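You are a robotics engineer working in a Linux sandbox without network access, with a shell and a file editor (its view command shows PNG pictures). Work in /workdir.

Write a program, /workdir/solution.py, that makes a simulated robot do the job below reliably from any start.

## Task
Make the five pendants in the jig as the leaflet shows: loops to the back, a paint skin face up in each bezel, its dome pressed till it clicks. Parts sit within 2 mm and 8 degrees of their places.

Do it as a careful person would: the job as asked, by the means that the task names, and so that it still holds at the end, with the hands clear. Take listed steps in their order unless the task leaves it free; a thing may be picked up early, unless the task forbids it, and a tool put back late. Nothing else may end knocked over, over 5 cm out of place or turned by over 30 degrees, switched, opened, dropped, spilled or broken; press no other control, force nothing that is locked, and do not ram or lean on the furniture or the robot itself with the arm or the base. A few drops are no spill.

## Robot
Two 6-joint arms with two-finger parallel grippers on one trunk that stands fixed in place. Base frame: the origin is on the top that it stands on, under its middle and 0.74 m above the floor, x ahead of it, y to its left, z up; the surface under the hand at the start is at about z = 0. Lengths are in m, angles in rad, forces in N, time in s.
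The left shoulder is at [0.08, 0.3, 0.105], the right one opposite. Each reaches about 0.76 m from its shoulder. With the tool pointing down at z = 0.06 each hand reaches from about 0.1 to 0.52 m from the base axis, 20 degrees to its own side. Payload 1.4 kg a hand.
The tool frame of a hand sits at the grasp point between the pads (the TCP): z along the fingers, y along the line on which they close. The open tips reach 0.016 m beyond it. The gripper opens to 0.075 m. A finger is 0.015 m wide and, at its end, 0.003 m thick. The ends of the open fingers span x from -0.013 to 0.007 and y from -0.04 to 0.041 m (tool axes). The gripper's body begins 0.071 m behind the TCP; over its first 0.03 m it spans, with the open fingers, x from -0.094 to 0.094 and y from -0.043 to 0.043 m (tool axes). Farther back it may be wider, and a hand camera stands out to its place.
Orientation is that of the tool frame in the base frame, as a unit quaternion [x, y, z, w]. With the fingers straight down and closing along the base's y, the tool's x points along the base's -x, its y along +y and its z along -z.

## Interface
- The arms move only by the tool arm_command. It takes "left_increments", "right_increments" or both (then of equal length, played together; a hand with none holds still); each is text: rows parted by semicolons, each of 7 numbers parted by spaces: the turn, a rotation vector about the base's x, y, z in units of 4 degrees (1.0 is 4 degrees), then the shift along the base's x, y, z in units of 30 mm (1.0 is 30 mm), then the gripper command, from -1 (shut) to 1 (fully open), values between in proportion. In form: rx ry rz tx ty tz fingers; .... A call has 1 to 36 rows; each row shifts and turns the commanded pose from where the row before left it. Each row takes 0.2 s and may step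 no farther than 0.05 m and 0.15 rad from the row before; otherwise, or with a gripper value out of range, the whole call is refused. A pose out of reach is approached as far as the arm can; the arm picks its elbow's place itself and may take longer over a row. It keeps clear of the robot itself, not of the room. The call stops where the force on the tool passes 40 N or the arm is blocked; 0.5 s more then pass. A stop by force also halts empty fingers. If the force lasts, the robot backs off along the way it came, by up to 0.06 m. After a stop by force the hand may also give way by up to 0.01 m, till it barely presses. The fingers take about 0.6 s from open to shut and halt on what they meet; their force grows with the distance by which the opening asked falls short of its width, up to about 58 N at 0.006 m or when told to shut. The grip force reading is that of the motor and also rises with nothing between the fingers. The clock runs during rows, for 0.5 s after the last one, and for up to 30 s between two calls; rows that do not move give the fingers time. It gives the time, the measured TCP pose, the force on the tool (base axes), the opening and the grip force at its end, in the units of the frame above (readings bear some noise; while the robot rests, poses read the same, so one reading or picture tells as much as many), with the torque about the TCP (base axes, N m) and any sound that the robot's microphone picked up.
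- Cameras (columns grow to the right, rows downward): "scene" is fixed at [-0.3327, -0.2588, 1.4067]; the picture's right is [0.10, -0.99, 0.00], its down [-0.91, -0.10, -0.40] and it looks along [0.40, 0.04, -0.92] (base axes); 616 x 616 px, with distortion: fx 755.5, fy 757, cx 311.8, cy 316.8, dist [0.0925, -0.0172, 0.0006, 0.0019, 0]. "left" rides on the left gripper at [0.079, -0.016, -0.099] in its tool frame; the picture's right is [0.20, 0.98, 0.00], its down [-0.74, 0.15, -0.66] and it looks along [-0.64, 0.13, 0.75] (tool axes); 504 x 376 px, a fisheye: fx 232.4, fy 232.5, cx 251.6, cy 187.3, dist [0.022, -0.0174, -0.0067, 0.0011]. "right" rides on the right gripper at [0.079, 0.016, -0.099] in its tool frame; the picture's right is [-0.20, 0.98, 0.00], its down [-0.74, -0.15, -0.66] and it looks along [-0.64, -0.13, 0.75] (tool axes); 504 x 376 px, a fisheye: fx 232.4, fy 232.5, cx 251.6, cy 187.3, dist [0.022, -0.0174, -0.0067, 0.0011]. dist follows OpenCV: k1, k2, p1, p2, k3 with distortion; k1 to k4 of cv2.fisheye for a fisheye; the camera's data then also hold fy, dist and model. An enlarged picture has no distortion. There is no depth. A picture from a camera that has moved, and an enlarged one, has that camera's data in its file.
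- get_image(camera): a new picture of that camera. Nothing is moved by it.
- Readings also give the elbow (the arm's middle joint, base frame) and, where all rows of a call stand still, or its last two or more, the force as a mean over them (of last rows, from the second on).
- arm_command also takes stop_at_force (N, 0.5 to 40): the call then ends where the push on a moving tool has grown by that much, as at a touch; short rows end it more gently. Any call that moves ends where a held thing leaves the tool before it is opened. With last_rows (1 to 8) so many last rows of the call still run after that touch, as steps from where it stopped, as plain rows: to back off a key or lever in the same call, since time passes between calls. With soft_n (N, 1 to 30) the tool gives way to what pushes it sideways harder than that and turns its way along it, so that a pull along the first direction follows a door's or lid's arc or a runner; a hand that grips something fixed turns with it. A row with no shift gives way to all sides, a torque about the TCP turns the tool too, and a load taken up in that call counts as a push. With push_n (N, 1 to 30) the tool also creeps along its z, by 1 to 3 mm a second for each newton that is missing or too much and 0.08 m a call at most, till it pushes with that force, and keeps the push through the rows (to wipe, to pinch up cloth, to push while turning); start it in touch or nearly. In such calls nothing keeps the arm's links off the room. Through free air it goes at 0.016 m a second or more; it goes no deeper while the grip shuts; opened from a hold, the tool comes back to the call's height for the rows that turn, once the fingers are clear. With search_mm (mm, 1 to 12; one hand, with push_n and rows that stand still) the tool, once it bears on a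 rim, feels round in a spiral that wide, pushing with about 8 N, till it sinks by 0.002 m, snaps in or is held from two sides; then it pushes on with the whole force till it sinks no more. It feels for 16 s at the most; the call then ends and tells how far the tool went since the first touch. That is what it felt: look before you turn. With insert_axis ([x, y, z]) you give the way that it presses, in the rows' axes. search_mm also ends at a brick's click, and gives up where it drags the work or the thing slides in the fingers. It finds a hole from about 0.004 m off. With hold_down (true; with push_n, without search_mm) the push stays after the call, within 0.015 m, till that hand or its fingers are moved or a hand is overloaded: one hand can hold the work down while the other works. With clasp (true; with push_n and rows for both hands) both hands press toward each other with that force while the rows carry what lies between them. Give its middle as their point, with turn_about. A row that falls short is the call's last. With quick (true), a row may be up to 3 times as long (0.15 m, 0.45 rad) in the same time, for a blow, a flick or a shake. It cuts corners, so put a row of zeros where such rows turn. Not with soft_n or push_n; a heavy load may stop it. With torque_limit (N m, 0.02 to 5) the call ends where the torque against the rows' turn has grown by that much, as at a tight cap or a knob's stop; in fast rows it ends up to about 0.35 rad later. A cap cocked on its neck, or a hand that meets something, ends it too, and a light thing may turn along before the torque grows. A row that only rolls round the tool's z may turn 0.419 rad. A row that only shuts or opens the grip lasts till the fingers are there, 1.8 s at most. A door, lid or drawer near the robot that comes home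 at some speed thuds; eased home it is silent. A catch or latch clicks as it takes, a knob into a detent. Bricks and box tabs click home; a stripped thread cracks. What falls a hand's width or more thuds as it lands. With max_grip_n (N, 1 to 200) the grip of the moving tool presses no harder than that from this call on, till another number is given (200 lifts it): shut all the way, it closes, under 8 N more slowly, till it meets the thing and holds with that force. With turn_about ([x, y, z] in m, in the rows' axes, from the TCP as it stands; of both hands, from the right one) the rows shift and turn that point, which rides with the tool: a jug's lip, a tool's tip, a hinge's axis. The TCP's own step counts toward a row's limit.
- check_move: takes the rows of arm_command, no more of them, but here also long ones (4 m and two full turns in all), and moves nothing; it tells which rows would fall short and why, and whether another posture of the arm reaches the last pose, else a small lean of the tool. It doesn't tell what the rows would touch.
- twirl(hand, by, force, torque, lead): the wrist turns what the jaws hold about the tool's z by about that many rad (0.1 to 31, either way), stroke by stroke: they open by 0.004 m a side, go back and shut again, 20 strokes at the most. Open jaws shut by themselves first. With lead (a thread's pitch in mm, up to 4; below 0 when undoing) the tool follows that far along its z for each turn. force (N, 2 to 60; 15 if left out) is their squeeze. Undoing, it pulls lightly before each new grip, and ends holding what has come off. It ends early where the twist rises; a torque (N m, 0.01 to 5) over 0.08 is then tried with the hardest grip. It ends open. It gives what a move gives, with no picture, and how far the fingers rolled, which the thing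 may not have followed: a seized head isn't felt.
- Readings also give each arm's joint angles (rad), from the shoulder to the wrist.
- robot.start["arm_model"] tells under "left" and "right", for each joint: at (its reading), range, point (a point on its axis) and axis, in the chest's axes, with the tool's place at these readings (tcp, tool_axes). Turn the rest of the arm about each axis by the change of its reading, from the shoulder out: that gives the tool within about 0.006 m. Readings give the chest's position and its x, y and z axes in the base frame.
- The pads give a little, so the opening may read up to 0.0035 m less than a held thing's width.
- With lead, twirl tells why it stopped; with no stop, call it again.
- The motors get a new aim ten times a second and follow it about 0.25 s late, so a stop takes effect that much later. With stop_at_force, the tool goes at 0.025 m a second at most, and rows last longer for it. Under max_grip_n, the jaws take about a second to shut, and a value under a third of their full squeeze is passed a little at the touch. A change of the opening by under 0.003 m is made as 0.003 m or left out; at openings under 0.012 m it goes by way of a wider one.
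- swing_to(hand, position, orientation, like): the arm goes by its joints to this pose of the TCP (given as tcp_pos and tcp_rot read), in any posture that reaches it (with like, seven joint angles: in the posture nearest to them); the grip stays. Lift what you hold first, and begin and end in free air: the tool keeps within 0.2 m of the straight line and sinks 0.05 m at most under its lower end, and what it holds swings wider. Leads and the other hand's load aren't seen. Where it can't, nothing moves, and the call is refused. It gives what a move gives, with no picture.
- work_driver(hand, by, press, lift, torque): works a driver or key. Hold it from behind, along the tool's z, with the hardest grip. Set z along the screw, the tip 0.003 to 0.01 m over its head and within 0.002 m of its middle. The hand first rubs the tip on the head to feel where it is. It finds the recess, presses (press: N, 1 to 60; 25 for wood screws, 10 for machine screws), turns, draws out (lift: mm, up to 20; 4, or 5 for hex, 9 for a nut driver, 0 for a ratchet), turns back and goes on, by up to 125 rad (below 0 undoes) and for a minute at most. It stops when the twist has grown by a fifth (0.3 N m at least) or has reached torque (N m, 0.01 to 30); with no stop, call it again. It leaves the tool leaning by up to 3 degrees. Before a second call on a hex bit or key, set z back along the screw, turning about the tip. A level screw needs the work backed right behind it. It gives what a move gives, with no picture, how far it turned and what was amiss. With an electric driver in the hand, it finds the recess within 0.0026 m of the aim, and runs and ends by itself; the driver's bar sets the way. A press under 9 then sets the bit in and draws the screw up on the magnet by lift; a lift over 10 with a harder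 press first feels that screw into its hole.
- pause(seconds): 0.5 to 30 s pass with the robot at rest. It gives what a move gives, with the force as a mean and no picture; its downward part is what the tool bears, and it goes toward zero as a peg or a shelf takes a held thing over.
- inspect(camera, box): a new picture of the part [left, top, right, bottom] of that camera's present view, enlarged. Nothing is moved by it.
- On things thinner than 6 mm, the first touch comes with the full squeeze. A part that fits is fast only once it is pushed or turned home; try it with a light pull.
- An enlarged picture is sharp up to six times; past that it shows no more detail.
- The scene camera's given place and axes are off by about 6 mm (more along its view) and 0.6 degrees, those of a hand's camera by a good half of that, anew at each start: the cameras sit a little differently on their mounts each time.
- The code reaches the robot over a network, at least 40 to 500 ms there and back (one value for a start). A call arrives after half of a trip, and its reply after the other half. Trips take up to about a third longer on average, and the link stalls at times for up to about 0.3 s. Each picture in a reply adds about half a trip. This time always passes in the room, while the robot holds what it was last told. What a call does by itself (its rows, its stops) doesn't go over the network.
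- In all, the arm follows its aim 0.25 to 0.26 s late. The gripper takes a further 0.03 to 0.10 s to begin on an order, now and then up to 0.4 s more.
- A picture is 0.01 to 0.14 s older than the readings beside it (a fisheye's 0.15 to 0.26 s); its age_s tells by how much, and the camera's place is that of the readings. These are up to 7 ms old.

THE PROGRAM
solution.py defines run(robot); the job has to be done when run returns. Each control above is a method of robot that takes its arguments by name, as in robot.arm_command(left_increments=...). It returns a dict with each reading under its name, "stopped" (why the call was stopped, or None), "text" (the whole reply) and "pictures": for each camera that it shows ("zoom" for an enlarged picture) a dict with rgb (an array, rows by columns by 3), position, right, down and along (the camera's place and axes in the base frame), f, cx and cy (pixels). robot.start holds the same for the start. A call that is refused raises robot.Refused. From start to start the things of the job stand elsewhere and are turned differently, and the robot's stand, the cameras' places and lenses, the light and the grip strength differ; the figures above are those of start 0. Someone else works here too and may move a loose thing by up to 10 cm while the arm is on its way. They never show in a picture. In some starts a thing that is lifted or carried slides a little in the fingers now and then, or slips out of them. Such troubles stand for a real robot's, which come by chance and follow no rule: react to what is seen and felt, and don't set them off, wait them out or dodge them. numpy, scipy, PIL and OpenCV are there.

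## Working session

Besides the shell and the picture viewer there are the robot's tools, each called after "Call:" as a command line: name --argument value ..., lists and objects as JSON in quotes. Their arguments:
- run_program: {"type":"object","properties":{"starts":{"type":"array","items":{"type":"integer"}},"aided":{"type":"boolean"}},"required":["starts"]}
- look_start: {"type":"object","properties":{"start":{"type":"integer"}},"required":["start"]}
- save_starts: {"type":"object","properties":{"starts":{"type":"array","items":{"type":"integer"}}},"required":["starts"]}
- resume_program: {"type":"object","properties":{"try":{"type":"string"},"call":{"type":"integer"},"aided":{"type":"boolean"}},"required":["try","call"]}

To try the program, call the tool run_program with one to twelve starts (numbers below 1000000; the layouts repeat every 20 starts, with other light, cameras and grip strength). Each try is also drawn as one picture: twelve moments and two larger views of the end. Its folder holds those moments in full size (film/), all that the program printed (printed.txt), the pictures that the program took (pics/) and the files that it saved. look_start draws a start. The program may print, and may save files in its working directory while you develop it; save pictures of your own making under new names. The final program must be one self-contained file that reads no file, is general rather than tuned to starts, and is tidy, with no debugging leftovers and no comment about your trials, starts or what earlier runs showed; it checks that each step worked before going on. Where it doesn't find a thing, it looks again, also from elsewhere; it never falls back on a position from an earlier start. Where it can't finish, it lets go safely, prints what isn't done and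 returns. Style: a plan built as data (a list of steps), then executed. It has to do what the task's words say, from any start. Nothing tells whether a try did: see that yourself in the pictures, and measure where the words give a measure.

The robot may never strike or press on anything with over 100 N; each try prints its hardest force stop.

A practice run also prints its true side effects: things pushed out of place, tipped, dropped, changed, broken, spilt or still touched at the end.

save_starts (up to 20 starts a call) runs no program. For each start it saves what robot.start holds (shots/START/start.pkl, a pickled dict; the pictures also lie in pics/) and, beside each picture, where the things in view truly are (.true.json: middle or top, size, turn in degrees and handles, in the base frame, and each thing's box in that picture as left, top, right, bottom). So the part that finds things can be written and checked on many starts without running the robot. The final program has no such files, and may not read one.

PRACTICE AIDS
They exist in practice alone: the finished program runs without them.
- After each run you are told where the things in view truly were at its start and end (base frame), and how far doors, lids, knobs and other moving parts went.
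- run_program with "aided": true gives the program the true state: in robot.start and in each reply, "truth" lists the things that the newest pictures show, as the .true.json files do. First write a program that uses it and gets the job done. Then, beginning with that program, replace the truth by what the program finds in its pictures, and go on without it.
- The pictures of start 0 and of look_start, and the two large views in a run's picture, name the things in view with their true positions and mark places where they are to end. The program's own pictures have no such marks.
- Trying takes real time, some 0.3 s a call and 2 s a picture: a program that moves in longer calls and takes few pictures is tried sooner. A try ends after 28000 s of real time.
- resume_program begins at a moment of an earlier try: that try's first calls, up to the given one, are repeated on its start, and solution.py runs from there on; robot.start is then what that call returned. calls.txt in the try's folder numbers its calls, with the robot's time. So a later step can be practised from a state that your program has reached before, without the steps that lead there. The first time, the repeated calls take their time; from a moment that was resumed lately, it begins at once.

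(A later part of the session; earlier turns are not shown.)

```bash
cd /workdir; cat src/a_head.py src/b_kit.py src/c_vision.py
```

```text
"""Makes five paint skin pendants in the jig: bezels first, then skins, then domes.

The scene camera finds the jig, the boards and the parts.  Everything finer is
measured by fitting the kit's outlines to enlarged pictures of the hand's camera.
Lengths are in metres and angles in radians; poses are 4 x 4 matrices.
"""
import re
from collections import Counter, deque, namedtuple
from dataclasses import dataclass, field
from functools import cache, partial
from itertools import product

import cv2
import numpy as np
from scipy.ndimage import gaussian_filter1d
from scipy.spatial.transform import Rotation

MM = 0.001
DEG = np.pi / 180
inv = np.linalg.inv


# ------------------------------------------------------------------ poses

def pose(x=0.0, y=0.0, z=0.0, yaw=0.0):
    """A level pose."""
    return twist([0, 0, yaw, x, y, z])


def twist(six):
    """The pose given by a rotation vector and a shift."""
    result = np.eye(4)
    result[:3, :3] = cv2.Rodrigues(np.array(six[:3], float))[0]
    result[:3, 3] = six[3:]
    return result


def untwist(matrix):
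    return np.r_[Rotation.from_matrix(matrix[:3, :3]).as_rotvec(), matrix[:3, 3]]


def frame(axes, origin):
    """The pose with these (nearly square) x, y and z axes."""
    result = np.eye(4)
    left, _, right = np.linalg.svd(np.array(axes, float).T)
    result[:3, :3] = left @ right
    result[:3, 3] = origin
    return result


def apply(matrix, points):
    return np.asarray(points, float) @ matrix[:3, :3].T + matrix[:3, 3]


def yaw_of(matrix):
    return np.arctan2(matrix[1, 0] - matrix[0, 1], matrix[0, 0] + matrix[1, 1])


def tilt_of(matrix):
    return np.arccos(np.clip(matrix[2, 2], -1, 1))


def levelled(matrix, z=None):
    return pose(*matrix[:2, 3], matrix[2, 3] if z is None else z, yaw_of(matrix))


def raised(matrix, height):
    return pose(z=height) @ matrix


def apart(one, other):
    """The level distance between two poses."""
    return np.linalg.norm(one[:2, 3] - other[:2, 3])


def turn_between(one, other):
    return np.linalg.norm(untwist(inv(one) @ other)[:3])


def wrap(angle, period=2 * np.pi):
    return (angle + period / 2) % period - period / 2


def unit(vectors):
    return vectors / (np.linalg.norm(vectors, axis=-1, keepdims=True) + 1e-12)


def spread(tilt=0.0, yaw=0.0, xy=0.0, z=0.0):
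    """How far a pose may be off, in its own axes (degrees and millimetres)."""
    return np.array([tilt * DEG, tilt * DEG, yaw * DEG, xy * MM, xy * MM, z * MM]) + 1e-6



# ------------------------------------------------------------------ the kit

@dataclass(frozen=True)
class Shape:
    """A rounded rectangle: half the sides of its core and the radius round that, in mm."""
    name: str
    core: tuple
    radius: float
    period: float       # the least turn after which it looks the same, 0 for any

    def outline(self, step=1.2):
        """Points of the core's edge, and the way outward from each."""
        points, normals = [], []
        count = max(4, int(np.pi / 2 * self.radius / step))
        for quarter, corner in enumerate(((1, 1), (-1, 1), (-1, -1), (1, -1))):
            corner = np.multiply(corner, self.core)
            angles = (quarter + (np.arange(count) + 0.5) / count) * np.pi / 2
            points += [corner] * count
            normals += list(np.c_[np.cos(angles), np.sin(angles)])
            outward = np.array([np.cos((quarter + 1) * np.pi / 2), np.sin((quarter + 1) * np.pi / 2)])
            length = 2 * self.core[quarter % 2]
            pieces = int(length / step)
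            for piece in range(pieces):
                points.append(corner + np.array([-outward[1], outward[0]]) * length * (piece + 0.5) / pieces)
                normals.append(outward)
        return np.array(points, float), np.array(normals)

    def width(self, turn=0.0):
        """The width between fingers that are turned so far against it, in metres."""
        return 2 * MM * (self.radius + np.abs([np.cos(turn), np.sin(turn)]) @ self.core)


ROUND = Shape("round", (0, 0), 18.0, 0.0)
OVAL = Shape("oval", (0, 6), 15.0, np.pi)
SQUARE = Shape("square", (12, 12), 4.5, np.pi / 2)


class Contour:
    """The silhouette of level rings round a shape, each given as (growth, height) in mm.

    sign is 1 where it is brighter outside, -1 where darker and 0 where that varies;
    facing is 1 for only the stretch toward the eye.  With toward, only the stretch is
    kept that faces that way by more than the cosine cone.
    """

    def __init__(self, shape, rings, sign=0, facing=0, at=(0, 0), step=1.2, toward=None, cone=-0.5):
        core, normals = shape.outline(step)
        if toward is not None:
            kept = normals @ unit(np.array(toward, float)) > cone
            core, normals = core[kept], normals[kept]
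        self.outward = np.c_[normals, np.zeros(len(core))]
        self.rings = MM * np.array([np.c_[at + core + (shape.radius + growth) * normals,
                                          np.full(len(core), height)] for growth, height in rings])
        self.sign, self.facing = sign, facing

    def edges(self, eye):
        rays = self.rings - eye
        slopes = (rays * self.outward).sum(2) / np.maximum(-rays[..., 2], 1e-3)
        kept = np.flatnonzero(self.facing * (slopes[0] + 0.15) <= 0)
        outward = self.outward[kept]
        return (self.rings[slopes.argmax(0)[kept], kept], outward[:, [1, 0, 2]] * [-1, 1, 0],
                outward, np.full(len(kept), self.sign))


class Strokes:
    """Straight edges, each given as (start, end, outward, sign, number of points) in mm."""

    def __init__(self, strokes):
        rows = [(MM * (np.add(start, np.subtract(end, start) * share)), unit(np.subtract(end, start)),
                 outward, sign)
                for start, end, outward, sign, count in strokes
                for share in np.arange(1, count + 1) / (count + 1)]
        self.columns = tuple(np.array(column, float) for column in zip(*rows))

    def edges(self, eye):
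        return self.columns


class Model:
    """The edges that a thing shows, the level at which most of them lie, and their extent."""

    def __init__(self, level, radius, *lines):
        self.level, self.radius, self.lines = level * MM, radius * MM, lines

    def edges(self, eye):
        return tuple(np.concatenate(column) for column in zip(*(line.edges(eye) for line in self.lines)))


WALL = 2.45             # mm that a bezel reaches beyond its skin and dome
FLOOR = 2.0 * MM        # a bezel's floor
HEIGHTS = {"bezel": 9 * MM, "skin": 3 * MM, "dome": 12 * MM}
RIM = HEIGHTS["bezel"]
LOOP = Shape("loop", (0, 0), 4.7, 0.0)
POST = Shape("post", (0, 0), 10.0, 0.0)


@cache
def loop_model(shape):
    at = 0, shape.core[1] + shape.radius + WALL + 3.3
    return Model(7.8, at[1] + LOOP.radius, Contour(LOOP, [(0.1, 7.8)], at=at, step=0.6, toward=(0, 1)),
                 Contour(LOOP, [(-2.47, 7.7)], at=at, step=0.9))


@cache
def part_model(kind, shape):
    radius = np.hypot(*shape.core) + shape.radius
    if kind == "bezel":
        return Model(8, radius + 11, Contour(shape, [(WALL, 9)]), Contour(shape, [(WALL, 0.7)], facing=1),
                     Contour(shape, [(0.6, 8.1)], step=2.4), *loop_model(shape).lines)
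    if kind == "skin":
        return Model(3, radius, Contour(shape, [(0, 3)]), Contour(shape, [(0, 0.4)], facing=1, step=2.4))
    cap = [(shape.radius * (np.cos(angle) - 1), 7.2 + 4.8 * np.sin(angle)) for angle in np.linspace(0.1, 1.0, 10)]
    return Model(4, radius, Contour(shape, [(0, 0), (0, 7.2)] + ([(-3.5, 12)] if shape is SQUARE else cap)))


def hull(shape, growth, low, high):
    """The corners of an upright solid round a shape; growth in mm, low and high in metres."""
    rings = [(growth, low / MM), (growth, high / MM)]
    return Contour(shape, rings, step=4).rings.reshape(-1, 3)


@dataclass(frozen=True)
class Pendant:
    """One pendant of the leaflet, and its nest on the jig (mm to the right and to the back)."""
    nest: tuple
    shape: Shape
    metal: str
    paint: str


LEAFLET = (
    Pendant((-34, 28), SQUARE, "silver", "orange"),
    Pendant((34, 28), SQUARE, "gold", "purple"),
    Pendant((-64, -33.9), ROUND, "gold", "pink"),
    Pendant((0, -33.9), OVAL, "copper", "green"),
    Pendant((64, -33.9), ROUND, "silver", "blue"),
)

# The four fences of a nest: core and radius of their outer edge, its span in degrees,
# and how far behind the nest's middle the mark for the loop lies.
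FENCES = {SQUARE: ((11.93, 11.93), 11.8, (0, 90), 22.95),
          ROUND: ((0, 0), 25.15, (23.85, 66.15), 24.37),
          OVAL: ((0.48, 6.44), 21.5, (23.2, 66.9), 27.37)}
FENCE_HEIGHT, FENCE_WIDTH = 4.8 * MM, 2.72 * MM
JIG_TOP, BOARD_TOP, POST_TOP = 16 * MM, 6 * MM, 15 * MM
JIG_PLATE = Shape("jig", (94, 66), 1.0, np.pi)
BOARD_PLATE = Shape("board", (134, 69), 1.0, np.pi)
POSTS = [(x * MM, y * MM) for x in (-105, -35, 35, 105) for y in (-37, 37)]


def jig_model():
    strokes, marks = [], []
    for pendant in LEAFLET:
        core, radius, span, mark = FENCES[pendant.shape]
        angles = np.linspace(*span, 4) * DEG
        for mirror in ((1, 1, 1), (1, -1, 1), (-1, 1, 1), (-1, -1, 1)):
            middle = np.r_[pendant.nest + np.multiply(core, mirror[:2]), FENCE_HEIGHT / MM]
            rays = np.c_[np.cos(angles), np.sin(angles), 0 * angles] * mirror
            outer, inner = middle + radius * rays, middle + (radius - FENCE_WIDTH / MM) * rays
            strokes += [(outer[k], outer[k + 1], rays[k] + rays[k + 1], -1, 3) for k in range(3)]
            strokes += [(inner[k], inner[k + 1], -rays[k] - rays[k + 1], -1, 2) for k in range(3)]
            strokes += [(outer[end], inner[end], rays[end] - rays[beside], -1, 2)
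                        for end, beside in ((0, 1), (3, 2))]
        at = np.add(pendant.nest, (0, mark))
        marks += [Contour(Shape("mark", (0, 0), size, 0.0), [(0, 0)], sign, at=at, step=2)
                  for size, sign in ((5.03, 1), (4.05, -1))]
    return Model(4, 105, Strokes(strokes), *marks)


JIG = jig_model()
FENCE_POINTS = JIG.lines[0].columns[0]
JIG_AND_PLATE = Model(3, 122, *JIG.lines,
                      Contour(JIG_PLATE, [(0, -JIG_TOP / MM), (0, 0)], step=3))
BOARD = Model(4, 155, Contour(BOARD_PLATE, [(0, 0), (0, BOARD_TOP / MM)], sign=1, step=4))

# The hand's frame has its origin midway between the pads' tips, x along the line on which
# they close, y away from the camera and z up the fingers.  HAND is its pose in the tool's.
HAND = frame([[0, -1, 0], [-1, 0, 0], [0, 0, -1]], [0.0015, 0, 0.0152])
FULL_OPENING = 75 * MM
TIP_HALF_WIDTH = 5.5 * MM


def finger_model(opening):
    strokes = []
    for side in (1, -1):
        def at(x, y, z):
            return side * (x + opening / 2 / MM), y, z
        strokes += [(at(0, -5.35, 0), at(0, 5.48, 0.04), (-side, 0, 0), 1, 8),
                    (at(0, 5.48, 0.04), at(0, 22.7, 20), (-side, 0, 0), 1, 8),
                    (at(2.85, -5.81, 0.3), at(4.96, -5.69, 12), (side, 0, 0), 1, 12),
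                    (at(-0.2, -5.35, 0), at(1.1, -5.35, 0), (0, -1, -1), 1, 2),
                    (at(1.2, -5.67, -0.3), at(2.4, -5.67, -0.3), (0, -1, -1), 1, 3)]
    return Model(0, 45, Strokes(strokes))


def hand_solids(opening):
    """Convex solids that together cover what the camera sees of the fingers and the gripper's body."""
    sections = [(-0.4, 3, -6, 5.5), (14, 5.5, -6, 17.6), (30, 12, -7, 27), (80, 30, -12, 30)]
    fingers = [[(side * (opening / 2 / MM + x), y, z)
                for z, thick, near, far in sections[k:k + 2] for x in (0, thick) for y in (near, far)]
               for side in (1, -1) for k in range(len(sections) - 1)]
    return MM * np.array(fingers + [list(product((-45, 45), (-25, 30), (86, 112)))])

# ------------------------------------------------------------------ vision

Fit = namedtuple("Fit", "pose support count")


class Picture:
    """An enlarged (distortion-free) picture, and the camera's pose when it was taken."""

    def __init__(self, data):
        self.rgb = np.ascontiguousarray(data["rgb"], np.float32)
        self.tone = 16 * np.sqrt(self.rgb)
        self.f = float(data["f"])
        self.centre = np.array([data["cx"], data["cy"]], float)
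        self.camera = frame([data["right"], data["down"], data["along"]], data["position"])
        self.hidden = np.zeros(self.rgb.shape[:2], np.uint8)
        grain = gaussian_filter1d(cv2.blur(self.tone, (1, 5)), 0.7, axis=1, order=1)
        self.faint = max(1.0, 3 * np.median(np.sqrt((grain ** 2).mean(2))))     # the least edge that counts

    def project(self, points):
        seen = apply(inv(self.camera), points)
        return self.f * seen[..., :2] / np.maximum(seen[..., 2:], 0.01) + self.centre

    def onto_level(self, pixels, z):
        """Where the rays through these pixels meet the level z."""
        rays = np.c_[(pixels - self.centre) / self.f, np.ones(len(pixels))] @ self.camera[:3, :3].T
        eye = self.camera[:3, 3]
        return eye + rays * ((z - eye[2]) / np.minimum(rays[:, 2:], -0.05))

    def pixel_size(self, point):
        return max(apply(inv(self.camera), point)[2], 0.02) / self.f

    def hide(self, points, margin=3):
        """Leaves what lies behind this convex solid out of later fits."""
        pixels = np.clip(self.project(points), -4000, 4000)
        hull = cv2.convexHull(pixels.round().astype(np.int32))
        cv2.fillConvexPoly(self.hidden, hull, 1)
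        cv2.polylines(self.hidden, [hull], True, 1, 2 * margin)

    def shows(self, pixels, border=4):
        height, width = self.hidden.shape
        inside = ((pixels >= border) & (pixels < [width - border, height - border])).all(-1)
        at = np.where(inside[..., None], pixels, 0).astype(int)
        return inside & (self.hidden[at[..., 1], at[..., 0]] == 0)

    def sample(self, image, pixels):
        pixels = pixels.astype(np.float32)
        return cv2.remap(image, pixels[..., 0], pixels[..., 1], cv2.INTER_LINEAR,
                         borderMode=cv2.BORDER_REPLICATE)

    def colours(self, points):
        """The colours at those of these points that show, relative to the light neutral tones."""
        pixels = self.project(points)
        pixels = pixels[self.shows(pixels)]
        if len(pixels) < 5:
            return None
        flat = self.rgb[::4, ::4].reshape(-1, 3)
        neutral = flat[np.ptp(flat, axis=1) < 0.3 * flat.max(1) + 2]
        grey = neutral.mean(1)
        white = np.median(neutral[grey >= np.percentile(grey, 80)], axis=0)
        return (self.sample(cv2.blur(self.rgb, (3, 3)), pixels[None])[0] + 1) / (white + 1)


def edge_steps(picture, pixels, normals, signs, reach, keep=4):
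    """The strongest steps of colour across each expected edge: their offsets and strengths."""
    offsets = np.arange(-np.ceil(reach) - 3, np.ceil(reach) + 3.01, 0.5)
    along = np.c_[-normals[:, 1], normals[:, 0]]
    line = pixels[:, None] + offsets[None, :, None] * normals[:, None]
    profile = np.mean([picture.sample(picture.tone, line + k * along[:, None])
                       for k in (-2, -1, 0, 1, 2)], axis=0)
    slope = 2 * gaussian_filter1d(profile, 1.4, axis=1, order=1)
    strength = np.where(signs[:, None] == 0, np.sqrt((slope ** 2).mean(2)),
                        signs[:, None] * slope.mean(2))
    before, middle, after = strength[:, 4:-6], strength[:, 5:-5], strength[:, 6:-4]
    peaks = np.where((middle >= before) & (middle > after) & (middle > 0), middle, 0)
    shift = 0.25 * (before - after) / np.minimum(before - 2 * middle + after, -1e-6)
    best = np.argsort(-peaks, axis=1)[:, :keep]
    places = offsets[5:-5] + np.clip(shift, -0.25, 0.25)
    return np.take_along_axis(places, best, 1), np.take_along_axis(peaks, best, 1)


def seen_edges(picture, model, place):
    """The model's edge points that the picture can show: points, pixels, normals and signs."""
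    points, along, outward, signs = model.edges(apply(inv(place), picture.camera[:3, 3]))
    pixels = picture.project(apply(place, points))
    tangents = unit(picture.project(apply(place, points + 1e-4 * along)) - pixels)
    normals = np.c_[-tangents[:, 1], tangents[:, 0]]
    outside = picture.project(apply(place, points + 1e-4 * outward)) - pixels
    normals *= np.where((outside * normals).sum(1) < 0, -1, 1)[:, None]
    shown = picture.shows(pixels)
    return points[shown], pixels[shown], normals[shown], signs[shown]


def fit(picture, model, guess, sigma, reach, start=None):
    """Moves a model from its guessed pose till its edges lie on those of the picture.

    sigma holds the pose near the guess, and reach bounds the search across an edge.
    """
    place = guess if start is None else start
    size = picture.pixel_size(place[:3, 3])
    finest = max(0.5, 0.08 * MM / size)
    width = max(reach / size / 2, finest)
    widths = list(np.geomspace(width, finest, 2 + int(2 * np.log(width / finest)))) + [finest]
    for width in widths:
        points, pixels, normals, signs = seen_edges(picture, model, place)
        if len(points) < 8:
            return Fit(place, 0.0, 0)
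        offsets, strengths = edge_steps(picture, pixels, normals, signs, 2.5 * width + 2)
        merit = strengths ** 2 / (strengths ** 2 + picture.faint ** 2)
        merit *= strengths / (strengths[:, :1] + 1e-6)
        noise = width * np.sqrt(max(len(points), 30) / 30)
        for _ in range(4):
            to_camera = inv(picture.camera) @ place
            seen = apply(to_camera, points)
            now = picture.f * seen[:, :2] / seen[:, 2:] + picture.centre
            misses = offsets + ((pixels - now) * normals).sum(1)[:, None]
            weights = merit * np.exp(-0.5 * (misses / width) ** 2)
            weights /= weights.sum(1, keepdims=True) + 0.15
            pull = np.c_[normals, -(normals * seen[:, :2]).sum(1) / seen[:, 2]]
            pull = (picture.f * pull / seen[:, 2:]) @ to_camera[:3, :3]
            slopes = np.c_[np.cross(points, pull), pull] / noise
            normal = slopes.T @ (slopes * weights.sum(1)[:, None]) + np.diag(sigma ** -2)
            wanted = slopes.T @ (weights * misses).sum(1) / noise
            wanted -= untwist(inv(guess) @ place) / sigma ** 2
            place = place @ twist(np.linalg.solve(normal, wanted))
    agree = (np.abs(misses) < 2.5 * finest) & (strengths > np.maximum(0.4 * strengths[:, :1], picture.faint))
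    return Fit(place, float(agree.any(1).mean()), len(points))


def match(picture, model, guess, radius, turns, cell, count=1):
    """The level poses near a guess at which the model's edges agree best with the picture's.

    The picture is flattened onto the model's level, and the directions of its edges
    are correlated with the model's.  Gives (score, pose) pairs, the best first.
    """
    z = guess[2, 3] + model.level
    half = int(np.ceil((model.radius + 0.012) / cell))
    span = half + int(np.ceil(radius / cell))
    fine = int(np.clip(round(cell / picture.pixel_size(guess[:3, 3])), 1, 3))
    steps = (np.arange((2 * span + 1) * fine) - (fine - 1) / 2) / fine - span
    xs, ys = np.meshgrid(guess[0, 3] + cell * steps, guess[1, 3] + cell * steps)
    pixels = picture.project(np.dstack([xs, ys, np.full_like(xs, z)]))
    size = (2 * span + 1,) * 2
    flat = cv2.resize(picture.sample(picture.tone, pixels), size, interpolation=cv2.INTER_AREA)
    shown = cv2.resize(picture.shows(pixels).astype(np.float32), size, interpolation=cv2.INTER_AREA)
    dx, dy = (cv2.Sobel(flat, cv2.CV_32F, *order, scale=1 / 8) for order in ((1, 0), (0, 1)))
    xx, yy, xy = (dx * dx).mean(2), (dy * dy).mean(2), (dx * dy).mean(2)
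    gain = shown / (xx + yy + picture.faint ** 2)
    fields = [cv2.GaussianBlur(part * gain, (0, 0), 0.8) for part in (xx - yy, 2 * xy)]
    best = np.full((2 * (span - half) + 1,) * 2, -1.0, np.float32)
    best_turn = np.zeros_like(best)
    for turn in turns:
        place = guess @ pose(yaw=turn)
        points, along = model.edges(apply(inv(place), picture.camera[:3, 3]))[:2]
        first, second = (picture.onto_level(picture.project(apply(place, p)), z)[:, :2]
                         for p in (points, points + 1e-4 * along))
        angles = 2 * np.arctan2(*(second - first).T[::-1]) + np.pi
        at = np.clip(((first - guess[:2, 3]) / cell).round().astype(int) + half, 0, 2 * half)
        score = 0
        for field, values in zip(fields, (np.cos(angles), np.sin(angles))):
            kernel = np.zeros((2 * half + 1,) * 2, np.float32)
            np.add.at(kernel, (at[:, 1], at[:, 0]), values / len(values))
            score = score + cv2.matchTemplate(field, kernel, cv2.TM_CCORR)
        best_turn[score > best] = turn
        best = np.maximum(best, score)
    found = []
    for _ in range(count):
        _, score, _, (column, row) = cv2.minMaxLoc(best)
        shift = cell * (np.array([column, row]) - (span - half))
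        found.append((score, pose(*shift) @ guess @ pose(yaw=best_turn[row, column])))
        cv2.circle(best, (column, row), int(0.008 / cell) + 1, -1.0, -1)
    return found
```

```bash
cd /workdir; cat src/d_arm.py src/g_plan.py
```

```text
# ------------------------------------------------------------------ cameras and arms

class Trouble(Exception):
    """A step cannot go on as it was planned."""


def enlarge(robot, camera, place, points):
    """An enlarged picture that just holds these points, by a camera that has this pose."""
    lens = robot.start["pictures"][camera]
    size = np.array(lens["rgb"].shape[1::-1])
    seen = apply(inv(place), points)
    angles = np.arctan2(np.linalg.norm(seen[:, :2], axis=1), seen[:, 2])
    radii = np.tan(np.minimum(angles, 1.2)) if camera == "scene" else angles
    pixels = [lens["cx"], lens["cy"]] + lens["f"] * radii[:, None] * unit(seen[:, :2])
    if camera != "scene":
        pixels = np.clip(pixels, [lens["cx"] - 165, 0], [lens["cx"] + 165, 290])
    side = int(np.clip(np.ptp(pixels, axis=0).max(), 84, size.min()))
    corner = np.clip((pixels.min(0) + pixels.max(0) - side) / 2, 0, size - side).astype(int)
    reply = robot.inspect(camera=camera, box=[*corner.tolist(), *(corner + side).tolist()])
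    return Picture(reply["pictures"]["zoom"])


class Arm:
    """One arm, with what has been learnt of how it differs from its readings.

    The joints stick, so a pose is reached well only by a move that ends with every joint
    running the same way as the last time.  lower() makes such a move and keeps the lag.
    """

    JOINTS = [0, 1, 3, 4, 5, 6]
    RUN_UP = np.array([0.03, -0.025, -0.02, 0, -0.03, 0.035])   # of the joints that a descent may leave still
    RISE = 24 * MM
    SAFE_HEIGHT = 46 * MM       # of the fingertips: above the parts, wherever they lie
    CARRY_HEIGHT = 62 * MM
    INNER_RADIUS = 0.185        # nearer to its foot, the hand may not turn freely
    WRIST = 0.2                 # behind the fingertips
    HINGE = 0.28                # the slant of the readings turns the hand about a point so far behind them
    EASY_REACH = 0.39           # of the wrist
    LONGEST = 0.55              # no pose farther from its foot is worth trying
    SHOULDER = 80 * MM          # nearer to its foot, the shoulder is in the camera's way
    GRIP_FORCE = 15

    def __init__(self, robot, side):
        self.robot, self.side = robot, side
        model = robot.start["arm_model"][side]
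        chest = frame(robot.start["chest axes"], robot.start["chest position"])
        self.rest = np.array(model["at"])[self.JOINTS]
        self.limits = np.array(model["range"])[self.JOINTS]
        self.pivots = apply(chest, np.array(model["point"])[self.JOINTS])
        self.axes = unit(np.array(model["axis"])[self.JOINTS] @ chest[:3, :3].T)
        self.rest_pose = chest @ frame(model["tool_axes"], model["tcp"]) @ HAND
        self.foot = self.pivots[0, :2]
        self.inward = -np.sign(self.foot[1])        # the sense of a bearing toward the other arm
        self.lag, self.strokes = np.zeros(6), 0
        self.slant, self.lift = np.zeros(3), 0.0
        self.fingers, self.halted = 1.0, None
        self.failed = deque(maxlen=6)       # poses that it fell short of, or from which it saw nothing
        self.note(robot.start)
        self.aim = self.read
        self.mount = inv(self.read) @ Picture(robot.start["pictures"][side]).camera
        self.knows_tips = False

    def note(self, reply):
        tool = np.eye(4)
        tool[:3, :3] = Rotation.from_quat(reply[f"{self.side}_tcp_rot"]).as_matrix()
        tool[:3, 3] = reply[f"{self.side}_tcp_pos"]
        self.read = tool @ HAND
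        self.opening = reply[f"{self.side}_width"]

    # Geometry

    def forward(self, joints):
        """The hand's pose at these joint angles, and how it moves with each of them."""
        chain, axes, pivots = np.eye(4), [], []
        for axis, pivot, turn in zip(self.axes, self.pivots, joints - self.rest):
            axes.append(chain[:3, :3] @ axis)
            pivots.append(apply(chain, pivot))
            link = twist([*(axis * turn), 0, 0, 0])
            link[:3, 3] = pivot - link[:3, :3] @ pivot
            chain = chain @ link
        hand = chain @ self.rest_pose
        return hand, np.c_[axes, np.cross(axes, hand[:3, 3] - pivots)].T

    def solve(self, hand):
        """The joint angles for a pose of the hand."""
        bearing = self.bearing(hand)
        joints = np.array([bearing, 0.2, 1.8, 1.15, 1.57, wrap(bearing - yaw_of(hand) - np.pi / 2)])
        for _ in range(20):
            now, slopes = self.forward(joints)
            miss = np.r_[untwist(hand @ inv(now))[:3], (hand - now)[:3, 3]]
            step = np.linalg.solve(slopes.T @ slopes + 1e-7 * np.eye(6), slopes.T @ miss)
            joints += step / max(1, np.abs(step).max() / 0.5)
            if np.abs(step).max() < 1e-4:
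                break
        return joints

    def bearing(self, place):
        return np.arctan2(*(place[:2, 3] - self.foot)[::-1])

    def radius(self, place):
        return np.linalg.norm(place[:2, 3] - self.foot)

    def strain(self, hand):
        """How uneasy a pose is: turned far, or at so long a reach that its height is poorly kept."""
        stretch = np.linalg.norm(hand[:2, 3] + self.WRIST * hand[:2, 2] - self.foot) - self.EASY_REACH
        return abs(wrap(yaw_of(hand) + np.pi / 2)) / np.pi + 60 * max(stretch, 0)

    def station(self, bearing, radius, z):
        """The pose of a hand that points straight away from the arm's foot."""
        return pose(*(self.foot + radius * np.array([np.cos(bearing), np.sin(bearing)])), z, bearing - np.pi / 2)

    def corrected(self, place, way=1):
        """The true pose for a pose that is read or, with way -1, the other way round."""
        result = raised(place, way * self.lift)
        slant = apply(pose(yaw=self.bearing(place)), way * self.slant)
        result[:3, :3] = twist([*slant, 0, 0, 0])[:3, :3] @ place[:3, :3]
        return raised(result, self.HINGE * (place[2, 2] - result[2, 2]))

    @property
    def hand(self):
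        return self.corrected(self.read)

    place = hand

    def learn(self, seen, known):
        """Corrects the readings by a thing whose turn and height are known; gives the correction."""
        before = self.hand
        truly = known @ inv(seen) @ before
        self.slant = apply(pose(yaw=-self.bearing(self.read)), untwist(truly @ inv(self.read))[:3])
        self.lift += truly[2, 3] - self.hand[2, 3]
        return self.hand @ inv(before)

    def margin(self, goal):
        """How far the joints stay from their ends at this pose; below zero where it is out of reach."""
        goal = self.corrected(goal, -1)
        joints = self.solve(goal)
        if not np.allclose(self.forward(joints)[0], goal, atol=1e-3):
            return -1.0
        return np.minimum(joints - self.limits[:, 0], self.limits[:, 1] - joints).min()

    def spans(self, goal):
        """Whether the hand can come down onto a pose with a free view, and has not failed there before."""
        return (self.radius(goal) < self.LONGEST and self.radius(goal @ self.mount) > self.SHOULDER
                and not any(apart(goal, other) < 20 * MM and turn_between(goal, other) < 5 * DEG
                            for other in self.failed)
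                and all(self.margin(raised(goal, height * MM)) > least
                        for height, least in ((50, 0.0), (25, 0.05), (0, 0.09))))

    def clear(self, goals):
        """Whether the robot lets the hand go to the first of these poses and on through the rest."""
        goals = [self.corrected(goal, -1) for goal in goals]
        route = self.route(goals[0])
        route = route[::-(1 + len(route) // 20)][::-1]
        reply = self.robot.check_move(**self.rows([self.within_limits(place) for place in route + goals]))
        short = re.search(r"fall short: row ([\d, ]+)", reply["text"])
        return not short or max(map(int, re.findall(r"\d+", short[1]))) <= len(route)

    def route(self, end):
        """Poses that lead at carrying height to above this one, round the arm's own foot."""
        def over(place, bearing=None, radius=None):
            bearing = self.bearing(place) if bearing is None else bearing
            radius = self.radius(place) if radius is None else radius
            result = pose(yaw=bearing - self.bearing(place)) @ place
            result[:2, 3] = self.foot + radius * np.array([np.cos(bearing), np.sin(bearing)])
            result[2, 3] = max(place[2, 3], self.CARRY_HEIGHT - self.lift)
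            return result

        ends = [over(place, radius=max(self.radius(place), self.INNER_RADIUS)) for place in (self.aim, end)]
        turns = [untwist(pose(yaw=np.pi / 2 - self.bearing(place)) @ place)[:3] for place in ends]
        count = int(max(apart(*ends) / 0.03, np.linalg.norm(turns[1] - turns[0]) / 0.12)) + 2
        poses = [over(self.aim)]
        for share in np.linspace(0, 1, count):
            place = pose(*((1 - share) * ends[0] + share * ends[1])[:3, 3])
            turn = twist([*((1 - share) * turns[0] + share * turns[1]), 0, 0, 0])
            place = place @ pose(yaw=self.bearing(place) - np.pi / 2) @ turn
            poses.append(over(place, radius=max(self.radius(place), self.INNER_RADIUS)))
        return poses + [over(end)]

    # Moves

    def rows(self, poses):
        tools = [place @ inv(HAND) for place in [self.aim, *poses]]
        rows = [[*untwist(after @ inv(before))[:3] / (4 * DEG), *(after - before)[:3, 3] / 0.03, self.fingers]
                for before, after in zip(tools, tools[1:])]
        return {f"{self.side}_increments": "; ".join(" ".join(f"{v:.5f}" for v in row) for row in rows)}

    def within_limits(self, place):
        """The pose, or the nearest one that leaves the wrist some room."""
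        joints = self.solve(place)
        return self.forward(np.clip(joints, self.limits[:, 0] + 0.015, self.limits[:, 1] - 0.015))[0]

    def play(self, poses, **options):
        """Commands these poses, one row each unless they lie too far apart; gives the last reply."""
        steps = []
        poses = [self.within_limits(place) for place in poses]
        for before, after in zip([self.aim, *poses], poses):
            change = untwist(inv(before) @ after)
            count = int(max(np.linalg.norm(change[:3]) / 0.14, np.linalg.norm(change[3:]) / 0.04)) + 1
            steps += [before @ twist(change * (k + 1) / count) for k in range(count)]
        for first in range(0, len(steps), 36):
            part = steps[first:first + 36]
            reply = self.robot.arm_command(**self.rows(part), **options)
            self.note(reply)
            self.halted = reply["stopped"] or ("out of reach" if "out of reach" in reply["text"] else None)
            self.aim = self.read if self.halted else part[-1]
            if self.halted:
                break
        return reply

    def move(self, poses):
        self.play(poses)
        if self.halted == "out of reach":
            self.failed.append(self.corrected(poses[-1]))
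        if self.halted:
            raise Trouble(f"the {self.side} arm was halted: {self.halted}")

    def open_to(self, opening):
        """Sets the opening that the fingers take during the next move."""
        self.fingers = float(np.clip(2 * opening / FULL_OPENING - 1, -1, 1))

    def holds(self):
        """Whether a part keeps the shut fingers apart."""
        return self.opening > 24 * MM

    def grip(self, opening=0.0):
        """Opens or shuts the fingers where the hand stands."""
        self.open_to(opening)
        self.play([self.aim] * 2, max_grip_n=self.GRIP_FORCE)

    def rise(self, height):
        self.move([raised(self.aim, height / 2)] + [raised(self.aim, height)] * 3)

    def travel(self, goal):
        goal = self.corrected(goal, -1)
        self.move(self.route(goal) + [goal] * 2)
        self.strokes = 0

    def lower(self, goal):
        """Comes straight down onto a pose, after a run-up above it."""
        far = apart(self.hand, goal) > 25 * MM or abs(yaw_of(inv(self.hand) @ goal)) > 20 * DEG
        if far:
            self.lag = np.clip(self.lag, -0.015, 0.015)
        end = self.forward(self.solve(self.corrected(goal, -1)) + self.lag)[0]
        top = self.solve(raised(end, max(self.RISE, self.SAFE_HEIGHT - goal[2, 3])))
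        top[3] = min(top[3], self.limits[3, 1] - 0.02)
        run_up = [self.forward(top + share * self.RUN_UP)[0] for share in (1, 1, 0.75, 0.5, 0.3, 0.15, 0)]
        top = run_up[-1]
        if far:
            self.move(self.route(top))
        lead = [raised(self.aim, max(top[2, 3] - self.aim[2, 3], 0))] * 2
        self.move(lead + run_up + [raised(end, height * MM) for height in (18, 12, 8, 5, 3, 1.5, 0, 0, 0)])
        lag = np.clip(self.solve(self.aim) - self.solve(self.read), -0.04, 0.04)
        self.strokes = 1 if far else self.strokes + 1
        self.lag += (lag - self.lag) * max(1 / self.strokes, 0.5)

    def push_down(self, force):
        """Pushes straight down till the force has grown by this much; gives what was heard."""
        reply = self.play([raised(self.aim, -4 * MM * row) for row in range(1, 33)], stop_at_force=force)
        heard = re.search(r"heard: (.*)", reply["text"])
        return heard[1] if heard else ""

    # The hand's camera

    def view(self, points):
        """An enlarged picture of these points, with the hand marked as hiding what is behind."""
        picture = enlarge(self.robot, self.side, self.hand @ self.mount, points)
        picture.camera = self.hand @ self.mount
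        for solid in hand_solids(self.opening):
            picture.hide(apply(self.hand, solid))
        return picture

    def find_tips(self):
        """Measures where the camera sits against the open fingers; it takes a light background."""
        picture = enlarge(self.robot, self.side, self.mount,
                          MM * np.array([(-48, -12, 0), (48, -12, 0), (-48, 25, 20), (48, 25, 20)]))
        picture.camera = self.mount
        model = finger_model(FULL_OPENING)
        best = max((fit(picture, model, np.eye(4), spread(0.2, 0.2, 4, 4), 4 * MM, pose(x * MM, y * MM))
                    for x in (-4, 0, 4) for y in (-5, 0, 5)), key=lambda found: found.support)
        if best.support > 0.9:
            self.mount = inv(best.pose) @ self.mount
            self.knows_tips = True



# ------------------------------------------------------------------ the plan

Step = namedtuple("Step", "stage action part")
ACTIONS = {"seat": Worker.seat_part, "press": Worker.press, "check": Worker.check}
STAGES = (("bezel", ["seat"]), ("skin", ["seat"]), ("dome", ["seat", "press"]), ("bezel", ["check"]))
ROUNDS, TRIES = 3, 3


def make_plan(worker):
    """The leaflet's steps.  Within a stage the parts nearest to the jig go first, which frees their posts."""
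    def distance(part):
        return np.inf if part.missing else apart(part.place, worker.jig.place)

    return [Step(stage, action, part)
            for stage, (kind, actions) in enumerate(STAGES)
            for part in sorted((part for part in worker.parts if part.kind == kind), key=distance)
            for action in actions]


def undone(plan):
    return [step for step in plan if step.action not in step.part.done]


def next_step(plan, failures, held):
    """Of the earliest stage, the step for the part in the hand or else the one whose turn it is."""
    first = {}
    for step in undone(plan):
        first.setdefault(step.part.pendant, step)
    ready = [step for step in first.values() if failures[step] < ROUNDS * TRIES]
    return min(ready, key=lambda step: (step.stage, step.part is not held, failures[step] // TRIES), default=None)


def execute(worker, plan):
    """Works through the plan.  After a round of failed tries, a step starts afresh from its bezel."""
    failures = Counter()
    while step := next_step(plan, failures, worker.held()):
        try:
            if worker.held() and (worker.held() is not step.part or failures[step] % TRIES == 0):
                worker.set_aside(worker.held())
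            ACTIONS[step.action](worker, step.part, failures[step])
            step.part.done.add(step.action)
        except (Trouble, worker.robot.Refused) as trouble:
            print(f"To {step.action} the {step.part.name}: {trouble}.")
            worker.back_off()
            failures[step] += 1
            if failures[step] % TRIES == 0:
                worker.bezel(step.part).done.clear()


def run(robot):
    worker = Worker(robot)
    try:
        worker.survey()
    except Trouble as trouble:
        print(f"No pendant is made: {trouble}.")
        return
    plan = make_plan(worker)
    execute(worker, plan)
    worker.clear_away()
    for step in undone(plan):
        print(f"Not done: {step.action} the {step.part.name}.")
```

```bash
cd /workdir; cat src/e_bench.py
```

```text
# ------------------------------------------------------------------ what is where

COLOURS = {"gold": (1, 0.76, 0.24), "copper": (1, 0.52, 0.28), "silver": (1, 1, 1), "clear": (1, 1, 1),
           "orange": (1, 0.55, 0.28), "purple": (0.63, 0.48, 1), "pink": (1, 0.35, 0.65),
           "green": (0.5, 1, 0.48), "blue": (0.38, 0.54, 1)}
COLOURLESS = ("silver", "clear")
LEVELS = (0.0, BOARD_TOP, POST_TOP)     # the jig's top is about as high as the posts
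SURE, FAIR, LIKELY = 0.82, 0.64, 0.52   # shares of a part's edges that agree with a picture


def tilts(*sizes):
    """No tilt, then tilts of these many degrees toward six sides."""
    return [np.eye(4)] + [twist([size * DEG * np.cos(way), size * DEG * np.sin(way), 0, 0, 0, 0])
                          for size in sizes for way in np.arange(6) * np.pi / 3]


def ring(place, radius):
    angles = np.arange(12) * np.pi / 6
    return place[:3, 3] + radius * np.c_[np.cos(angles), np.sin(angles), 0 * angles]


def is_dark_plate(picture, place):
    inside, outside = (picture.sample(picture.rgb, picture.project(
        apply(place, Contour(BOARD_PLATE, [(growth, 0)], step=8).rings)))[0].mean(1) for growth in (-8, 14))
    return np.percentile(inside, 70) < 0.6 * np.median(outside)


def tints(colours):
    return colours / colours.max(-1, keepdims=True)


def vivid_share(tinted):
    """How many of these tints are those of bare paint or metal."""
    return np.mean(tinted.min(1) < 0.48)


def turned_to_loop(picture, shape, place):
    """A bezel's pose, turned if the picture shows its loop elsewhere."""
    model, sigma = loop_model(shape), spread(0.1, 2, 0.2, 0.1)
    (_, start), = match(picture, model, place, 0, np.arange(0, 2 * np.pi, shape.period or 3 * DEG), 0.5 * MM)
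    here, there = (fit(picture, model, guess, sigma, 1 * MM) for guess in (place, start))
    if there.count > 15 and there.support > max(0.6, here.support + 0.2):
        return place @ pose(yaw=yaw_of(inv(place) @ there.pose))
    return place


@dataclass(eq=False)
class Fixture:
    """The jig or a board."""
    name: str
    model: Model
    plate: Shape
    z: float            # the height of its model's origin
    top: float          # the height of its plate
    detail: float       # the size of its finest features
    sure: float         # a fit with this much support needs no second thought
    place: np.ndarray = None

    def distance(self, place):
        """How far a pose lies beyond the plate's edge."""
        beyond = np.abs((inv(self.place) @ place)[:2, 3]) - MM * np.add(self.plate.core, self.plate.radius)
        return np.linalg.norm(np.maximum(beyond, 0))

    def seek(self, picture, pivot):
        """The best fit in the picture of a hand that may be higher than it reads, and tilted about a pivot."""
        camera, best = picture.camera, Fit(None, 0.0, 0)
        for height, tilt in product((0, 12 * MM, -12 * MM), tilts(3, 6)):
            error = pose(*pivot) @ raised(tilt, height) @ pose(*-pivot)
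            picture.camera = error @ camera
            (_, start), = match(picture, self.model, self.place, 0.055, np.arange(-10, 11, 2) * DEG, self.detail)
            found = fit(picture, self.model, self.place, spread(3, 6, 30, 8), 3.6 * self.detail, start)
            if found.support > best.support + 0.02 and found.count > 40:
                best = found._replace(pose=inv(error) @ found.pose)
            if best.support > self.sure:
                break
        picture.camera = camera
        return best


@dataclass(eq=False)
class Part:
    """A bezel, skin or dome.  Its pose is kept against what it is on: a fixture, an arm or its bezel."""
    kind: str
    colour: str
    pendant: Pendant
    on: object = None
    local: np.ndarray = None
    missing: bool = True
    left_at: np.ndarray = None      # where it was when it last left a hand
    done: set = field(default_factory=set)      # the actions that have been carried out on it

    @property
    def shape(self):
        return self.pendant.shape

    @property
    def name(self):
        return f"{self.colour} {self.shape.name} {self.kind}"

    @property
    def model(self):
        return part_model(self.kind, self.shape)

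    @property
    def growth(self):
        return WALL if self.kind == "bezel" else 0.0

    @property
    def period(self):
        return 2 * np.pi if self.kind == "bezel" else self.shape.period

    @property
    def place(self):
        return self.on.place @ self.local

    def set(self, place, on=None):
        self.on = on or self.on
        self.local = inv(self.on.place) @ place

    def width(self, turn):
        return self.shape.width(turn) + 2 * self.growth * MM

    def solid(self, beyond=0.0):
        return apply(self.place, hull(self.shape, self.growth + beyond, 0, HEIGHTS[self.kind]))

    def turns(self, step, most=np.pi):
        """The turns, this far apart, at which it may look different."""
        count = int(min(most, self.period / 2) / step)
        return step * np.arange(-count, count + 1)

    def spread(self, tilt, yaw, xy, z):
        return spread(tilt, yaw if self.period else 0, xy, z)


class Bench:
    """The arms, the fixtures and the parts, and the ways of looking at them."""

    def __init__(self, robot):
        self.robot = robot
        self.arms = [Arm(robot, side) for side in ("left", "right")]
        self.scene = Picture(robot.start["pictures"]["scene"]).camera
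        self.jig = Fixture("jig", JIG_AND_PLATE, JIG_PLATE, JIG_TOP, JIG_TOP, 1.5 * MM, 0.78)
        self.boards = [Fixture("board", BOARD, BOARD_PLATE, 0.0, BOARD_TOP, 3 * MM, 0.97) for _ in range(2)]
        self.fixtures = [self.jig, *self.boards]
        self.parts = ([Part("bezel", pendant.metal, pendant) for pendant in LEAFLET]
                      + [Part("skin", pendant.paint, pendant) for pendant in LEAFLET]
                      + [Part("dome", "clear", pendant) for pendant in LEAFLET])
        self.misleading = []        # (name, pose) of sightings that a closer look did not bear out

    def bezel(self, part):
        return self.parts[LEAFLET.index(part.pendant)]

    def known(self, but=None):
        """The parts whose places are known, but for one and what lies in it."""
        return [part for part in self.parts if not part.missing and but not in (part, part.on)]

    def contents(self, part):
        return [other for other in self.parts if other.on is part]

    def held(self):
        return next((part for part in self.parts if part.on in self.arms), None)

    def release(self, part, place):
        """Notes that a part has left the hand at this pose."""
        part.set(place, self.nearest_fixture(place))
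        part.left_at = place

    def doubt(self, part):
        """Gives up a sighting of a part, so that it is sought elsewhere."""
        self.misleading.append((part.name, part.place))
        part.missing = True
        part.done.clear()

    def seat(self, part):
        """Where a part is to rest in the jig."""
        if part.kind == "bezel":
            return self.jig.place @ pose(*np.multiply(part.pendant.nest, MM))
        return self.bezel(part).place @ pose(z=FLOOR + (HEIGHTS["skin"] if part.kind == "dome" else 0))

    def posts(self):
        return [(board, pose(x, y, POST_TOP)) for board in self.boards for x, y in POSTS]

    def bare_posts(self, but=None):
        """The posts near which no part is known to be."""
        return [(board, post) for board, post in self.posts()
                if all(apart(other.place, board.place @ post) > 50 * MM for other in self.known(but))]

    def floor(self, place):
        """The height of the plate or the table under a pose."""
        return max([fixture.top for fixture in self.fixtures if fixture.distance(place) == 0], default=0.0)

    def level(self, place):
        """The height at which a part would lie at this pose."""
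        on_post = any(apart(board.place @ post, place) < 10 * MM for board, post in self.posts())
        return POST_TOP if on_post else self.floor(place)

    def nearest_fixture(self, place):
        return min(self.fixtures, key=lambda fixture: fixture.distance(place))

    def obstacles(self, but):
        """Points on the edges of the plates and on the tops of the fences, the posts and the other parts."""
        return np.vstack([apply(self.jig.place, FENCE_POINTS)]
                         + [apply(levelled(fixture.place, fixture.top), hull(fixture.plate, 0, 0, 0))
                            for fixture in self.fixtures]
                         + [apply(board.place @ post, hull(POST, 0, 0, 0)) for board, post in self.posts()]
                         + [part.solid(-inset) for part in self.known(but) for inset in (0, 7)])

    # Searching

    def scene_view(self, place, radius):
        return enlarge(self.robot, "scene", self.scene, ring(levelled(place, 0), radius))

    def notice_fixture(self, picture, fixture, guess, radius):
        """Looks in one picture for a fixture within this distance of a guess."""
        guess = levelled(guess, fixture.z)
        cell, most = (2 * MM, 40) if fixture is self.jig else (4 * MM, 88)
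        whole = len(fixture.model.edges(np.array([0, 0, 1.0]))[0])
        for _, start in match(picture, fixture.model, guess, radius, np.arange(-most, most + 1, 4) * DEG, cell, 4):
            if any(other is not fixture and other.place is not None and apart(other.place, start) < 0.13
                   for other in self.fixtures):
                continue
            found = fit(picture, fixture.model, start, spread(2, 4, 10, 5), 8 * MM)
            if (found.support > 0.6 and found.support * found.count > 0.5 * whole
                    and (fixture is self.jig or is_dark_plate(picture, found.pose))):
                fixture.place = levelled(found.pose, fixture.z)
                return

    def sightings(self, picture, around, radius, levels):
        """What one picture shows near a pose: the part that fits best at each spot, and its pose."""
        candidates = []
        for model, level in product(dict.fromkeys(part.model for part in self.parts), levels):
            alike = [part for part in self.parts if part.model is model]
            guess = pose(*around[:2, 3], level, -np.pi / 2)
            for score, start in match(picture, model, guess, radius, alike[0].turns(6 * DEG), 1.0 * MM, 6):
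                part = next((part for part in alike if score > 0.2 and self.stands_out(picture, part, start)), None)
                if part:
                    found = fit(picture, model, start, part.spread(3, 5, 3, 4), 2 * MM)
                    candidates.append((score * found.support, found, part))
        best = []
        for _, found, part in sorted(candidates, key=lambda candidate: -candidate[0]):
            if found.support > LIKELY and all(apart(found.pose, place) > 25 * MM for _, place in best):
                best.append((part, found.pose))
        return best

    def notice_parts(self, picture, around, radius, levels, on_posts=False):
        """Looks in one picture for the parts that are missing."""
        eye = picture.camera[:3, 3]
        for seen, place in self.sightings(picture, around, radius, levels):
            ray = place[:3, 3] - eye
            place = pose(*(eye + ray * (self.level(place) - eye[2]) / ray[2]), yaw_of(place))
            if ((self.level(place) == POST_TOP or not on_posts)
                    and all(apart(other.place, place) > 20 * MM for other in self.known())):
                self.notice(seen, place)

    def notice_stray(self, picture, part, around, radius):
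        """Looks in one picture for a part that may have fallen aslant onto other things."""
        self.mask_others(picture, part)
        guess = levelled(around, self.floor(around) + 4 * MM)
        found = self.measure(picture, part, guess, (3, 10, 5, 5), radius, turn=np.pi)
        if found.support > FAIR:
            self.notice(part, found.pose)

    def notice(self, seen, place):
        """Takes a sighting for a missing part of that look, unless it is of a known part or has misled twice."""
        misled = sum(apart(at, place) < 15 * MM for name, at in self.misleading if name == seen.name)
        known = any(apart(other.place, place) < 30 * MM for other in self.known() if other.name == seen.name)
        part = next((part for part in [seen, *self.parts] if part.missing and part.name == seen.name), None)
        if part and misled < 2 and not known and any(arm.radius(place) < arm.LONGEST for arm in self.arms):
            part.set(place, self.nearest_fixture(place))
            part.missing = False

    def face(self, part, place):
        """Points spread over what shows of a part's top."""
        height = HEIGHTS["skin"] if part.kind == "skin" else 5 * MM
        return apply(place, np.vstack([hull(part.shape, -inset, height, height) for inset in (3, 6, 9)]))

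    def has_colour(self, picture, part, place):
        """Whether a part's top shows its colour; a sheen may grey half of a skin."""
        def agree(colours):
            misses = {name: np.linalg.norm(tints(np.median(colours, 0)) - tint) for name, tint in COLOURS.items()}
            return misses[part.colour] < min(0.35, min(misses.values()) + 0.1)

        colours = picture.colours(self.face(part, place))
        if colours is None:
            return False
        deepest = colours[np.argsort(tints(colours).min(1))[:int(0.4 * len(colours))]]
        return agree(colours) or part.kind == "skin" and agree(deepest)

    def may_be(self, picture, part, place):
        """Whether the colours at a pose allow for a part; what lies under a dome shows, but pale."""
        if part.kind != "dome":
            return self.has_colour(picture, part, place)
        colours = picture.colours(self.face(part, place))
        return colours is not None and vivid_share(tints(colours)) < 0.25

    def stands_out(self, picture, part, place):
        """Whether a part would look like this; on a dark board, brightness tells silver from glass."""
        around = picture.colours(apply(place, hull(part.shape, 9, 0, 0)))
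        if around is None or not self.has_colour(picture, part, place):
            return False
        contrast = np.median(picture.colours(self.face(part, place)).mean(1)) / np.median(around.mean(1))
        if np.median(around) > 0.45 or part.colour not in COLOURLESS:
            return True
        return 1.1 < contrast < 3 if part.colour == "clear" else contrast > 1.6

    # Measuring

    def mask(self, picture, parts):
        for part in parts:
            picture.hide(part.solid(0.3), margin=2)

    def mask_others(self, picture, part):
        """Hides what would pass for a stray part: other parts, but of those it may lie on only the edges."""
        others = self.known(part)
        self.mask(picture, [other for other in others if other.kind == "dome" or self.jig.distance(other.place) > 0])
        bezels = [(other.model, other.place) for other in others if other.kind == "bezel"]
        for model, place in [(JIG, self.jig.place), *bezels]:
            radius = int(0.9 * MM / picture.pixel_size(place[:3, 3])) + 1
            for pixel in seen_edges(picture, model, place)[1]:
                cv2.circle(picture.hidden, pixel.round().astype(int).tolist(), radius, 1, -1)

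    def settle_on(self, arm, fixture, picture, found):
        """Takes over a fit of a fixture: for the arm's corrections, the fixture and the picture."""
        change = arm.learn(found.pose, fixture.place)
        fixture.place = levelled(change @ found.pose, fixture.z)
        picture.camera = change @ picture.camera

    def register(self, arm, fixture):
        """Measures the hand against a fixture that may be some way off; tells whether it was seen."""
        picture = arm.view(apply(fixture.place, hull(fixture.plate, 30, 0, 0)))
        self.mask(picture, [part for part in self.known() if part.on is arm])
        found = fixture.seek(picture, arm.hand[:3, 3])
        if found.support > 0.6:
            self.settle_on(arm, fixture, picture, found)
        return found.support > 0.6

    def view_nest(self, arm, part):
        """A picture of a part's nest; the hand is measured against the fences in it."""
        picture = arm.view(ring(self.seat(self.bezel(part)), 52 * MM))
        bare = picture.hidden.copy()
        self.mask(picture, self.known())
        found = fit(picture, JIG, self.jig.place, spread(1, 2, 5, 3), 3 * MM)
        if found.support < 0.75:
            (_, start), = match(picture, JIG, self.jig.place, 10 * MM, np.arange(-2, 3) * DEG, 1.0 * MM)
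            found = max(found, fit(picture, JIG, self.jig.place, spread(1, 2, 5, 3), 3 * MM, start),
                        key=lambda tried: tried.support)
        if found.support < 0.55 or found.count < 25:
            raise Trouble(f"the {arm.side} hand cannot make out the nest")
        self.settle_on(arm, self.jig, picture, found)
        picture.hidden = bare
        return picture

    def measure(self, picture, part, guess, sigma, radius, levels=(), turn=20 * DEG):
        """The best fit of a part within this distance and turn of a guess.

        sigma says how far off it is expected to be.  Where the picture does not bear that out,
        the part is also tried aslant and at these other levels.  In a wide search its colour has to agree.
        """
        model = part.model
        by_colour = radius > 10 * MM and not part.done and not self.contents(part)

        def upright():
            yield fit(picture, model, guess, part.spread(*sigma), min(radius, 2 * MM))
            for _, start in match(picture, model, guess, radius, part.turns(3 * DEG, turn), 0.6 * MM):
                yield fit(picture, model, start, part.spread(*sigma), 1.5 * MM)
            if part.on in self.arms:
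                yield fit(picture, model, raised(guess, -2.5 * MM), part.spread(*sigma), 2 * MM)

        def aslant():
            turns = part.turns(6 * DEG, turn + 12 * DEG)
            for tilt, base in product(tilts(11, 23), [guess] + [levelled(guess, z) for z in levels]):
                for _, start in match(picture, model, base @ tilt, radius + 3 * MM, turns, 0.9 * MM,
                                      1 + int(radius / (30 * MM))):
                    yield fit(picture, model, start, part.spread(8, 8, 5, 5), 3 * MM)

        def best_of(fits):
            best = Fit(guess, 0.0, 0)
            for found in fits:
                if (found.support > best.support + 0.03 and found.support * found.count > 40
                        and (not by_colour or self.may_be(picture, part, found.pose))):
                    best = found
                if best.support > SURE:
                    break
            return best

        best = best_of(upright())
        if best.support < FAIR:
            other = best_of(aslant())
            best = other if other.support > max(best.support + 0.12, FAIR) else best
        if best.support > LIKELY and part.kind == "bezel":
            best = best._replace(pose=turned_to_loop(picture, part.shape, best.pose))
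        return best

    def locate(self, picture, part, *bounds, **options):
        """Measures a part near its last pose; tells whether it is there."""
        found = self.measure(picture, part, part.place, *bounds, **options)
        if found.support > LIKELY:
            part.set(found.pose)
        return found.support > LIKELY

    def band(self, picture, bezel, rings, side=0):
        """The tints on rings in a bezel, all round or on its near (1) or far (-1) side; None if hidden."""
        toward = side * apply(inv(bezel.place), picture.camera[:3, 3])[:2] if side else None
        points = Contour(bezel.shape, rings, toward=toward, cone=0.5).rings.reshape(-1, 3)
        colours = picture.colours(apply(bezel.place, points))
        if colours is None:
            raise Trouble(f"the {bezel.name} is hidden")
        return tints(colours)

    def is_glazed(self, picture, bezel):
        """Whether all of a bezel's opening looks pale, as it does under a dome."""
        return vivid_share(self.band(picture, bezel, [(-inset, RIM / MM) for inset in (1, 2, 4, 7, 11)])) < 0.06

    def lies_flat(self, picture, skin):
        """Whether a skin's paint covers its bezel's floor up to the far wall, and none of the rim."""
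        bezel = self.bezel(skin)
        paint = np.median(self.band(picture, bezel, [(-inset, RIM / MM) for inset in (5, 8, 11)]), 0)
        metal = np.array(COLOURS[bezel.colour])
        floor, rim = (np.mean((band - (paint + metal) / 2) @ (paint - metal) > 0)
                      for band in (self.band(picture, bezel, [(-1.6, (FLOOR + HEIGHTS["skin"]) / MM)], -1),
                                   self.band(picture, bezel, [(1.6, RIM / MM)])))
        return np.linalg.norm(paint - COLOURS[skin.colour]) < 0.4 and floor > 0.8 and rim < 0.08
```

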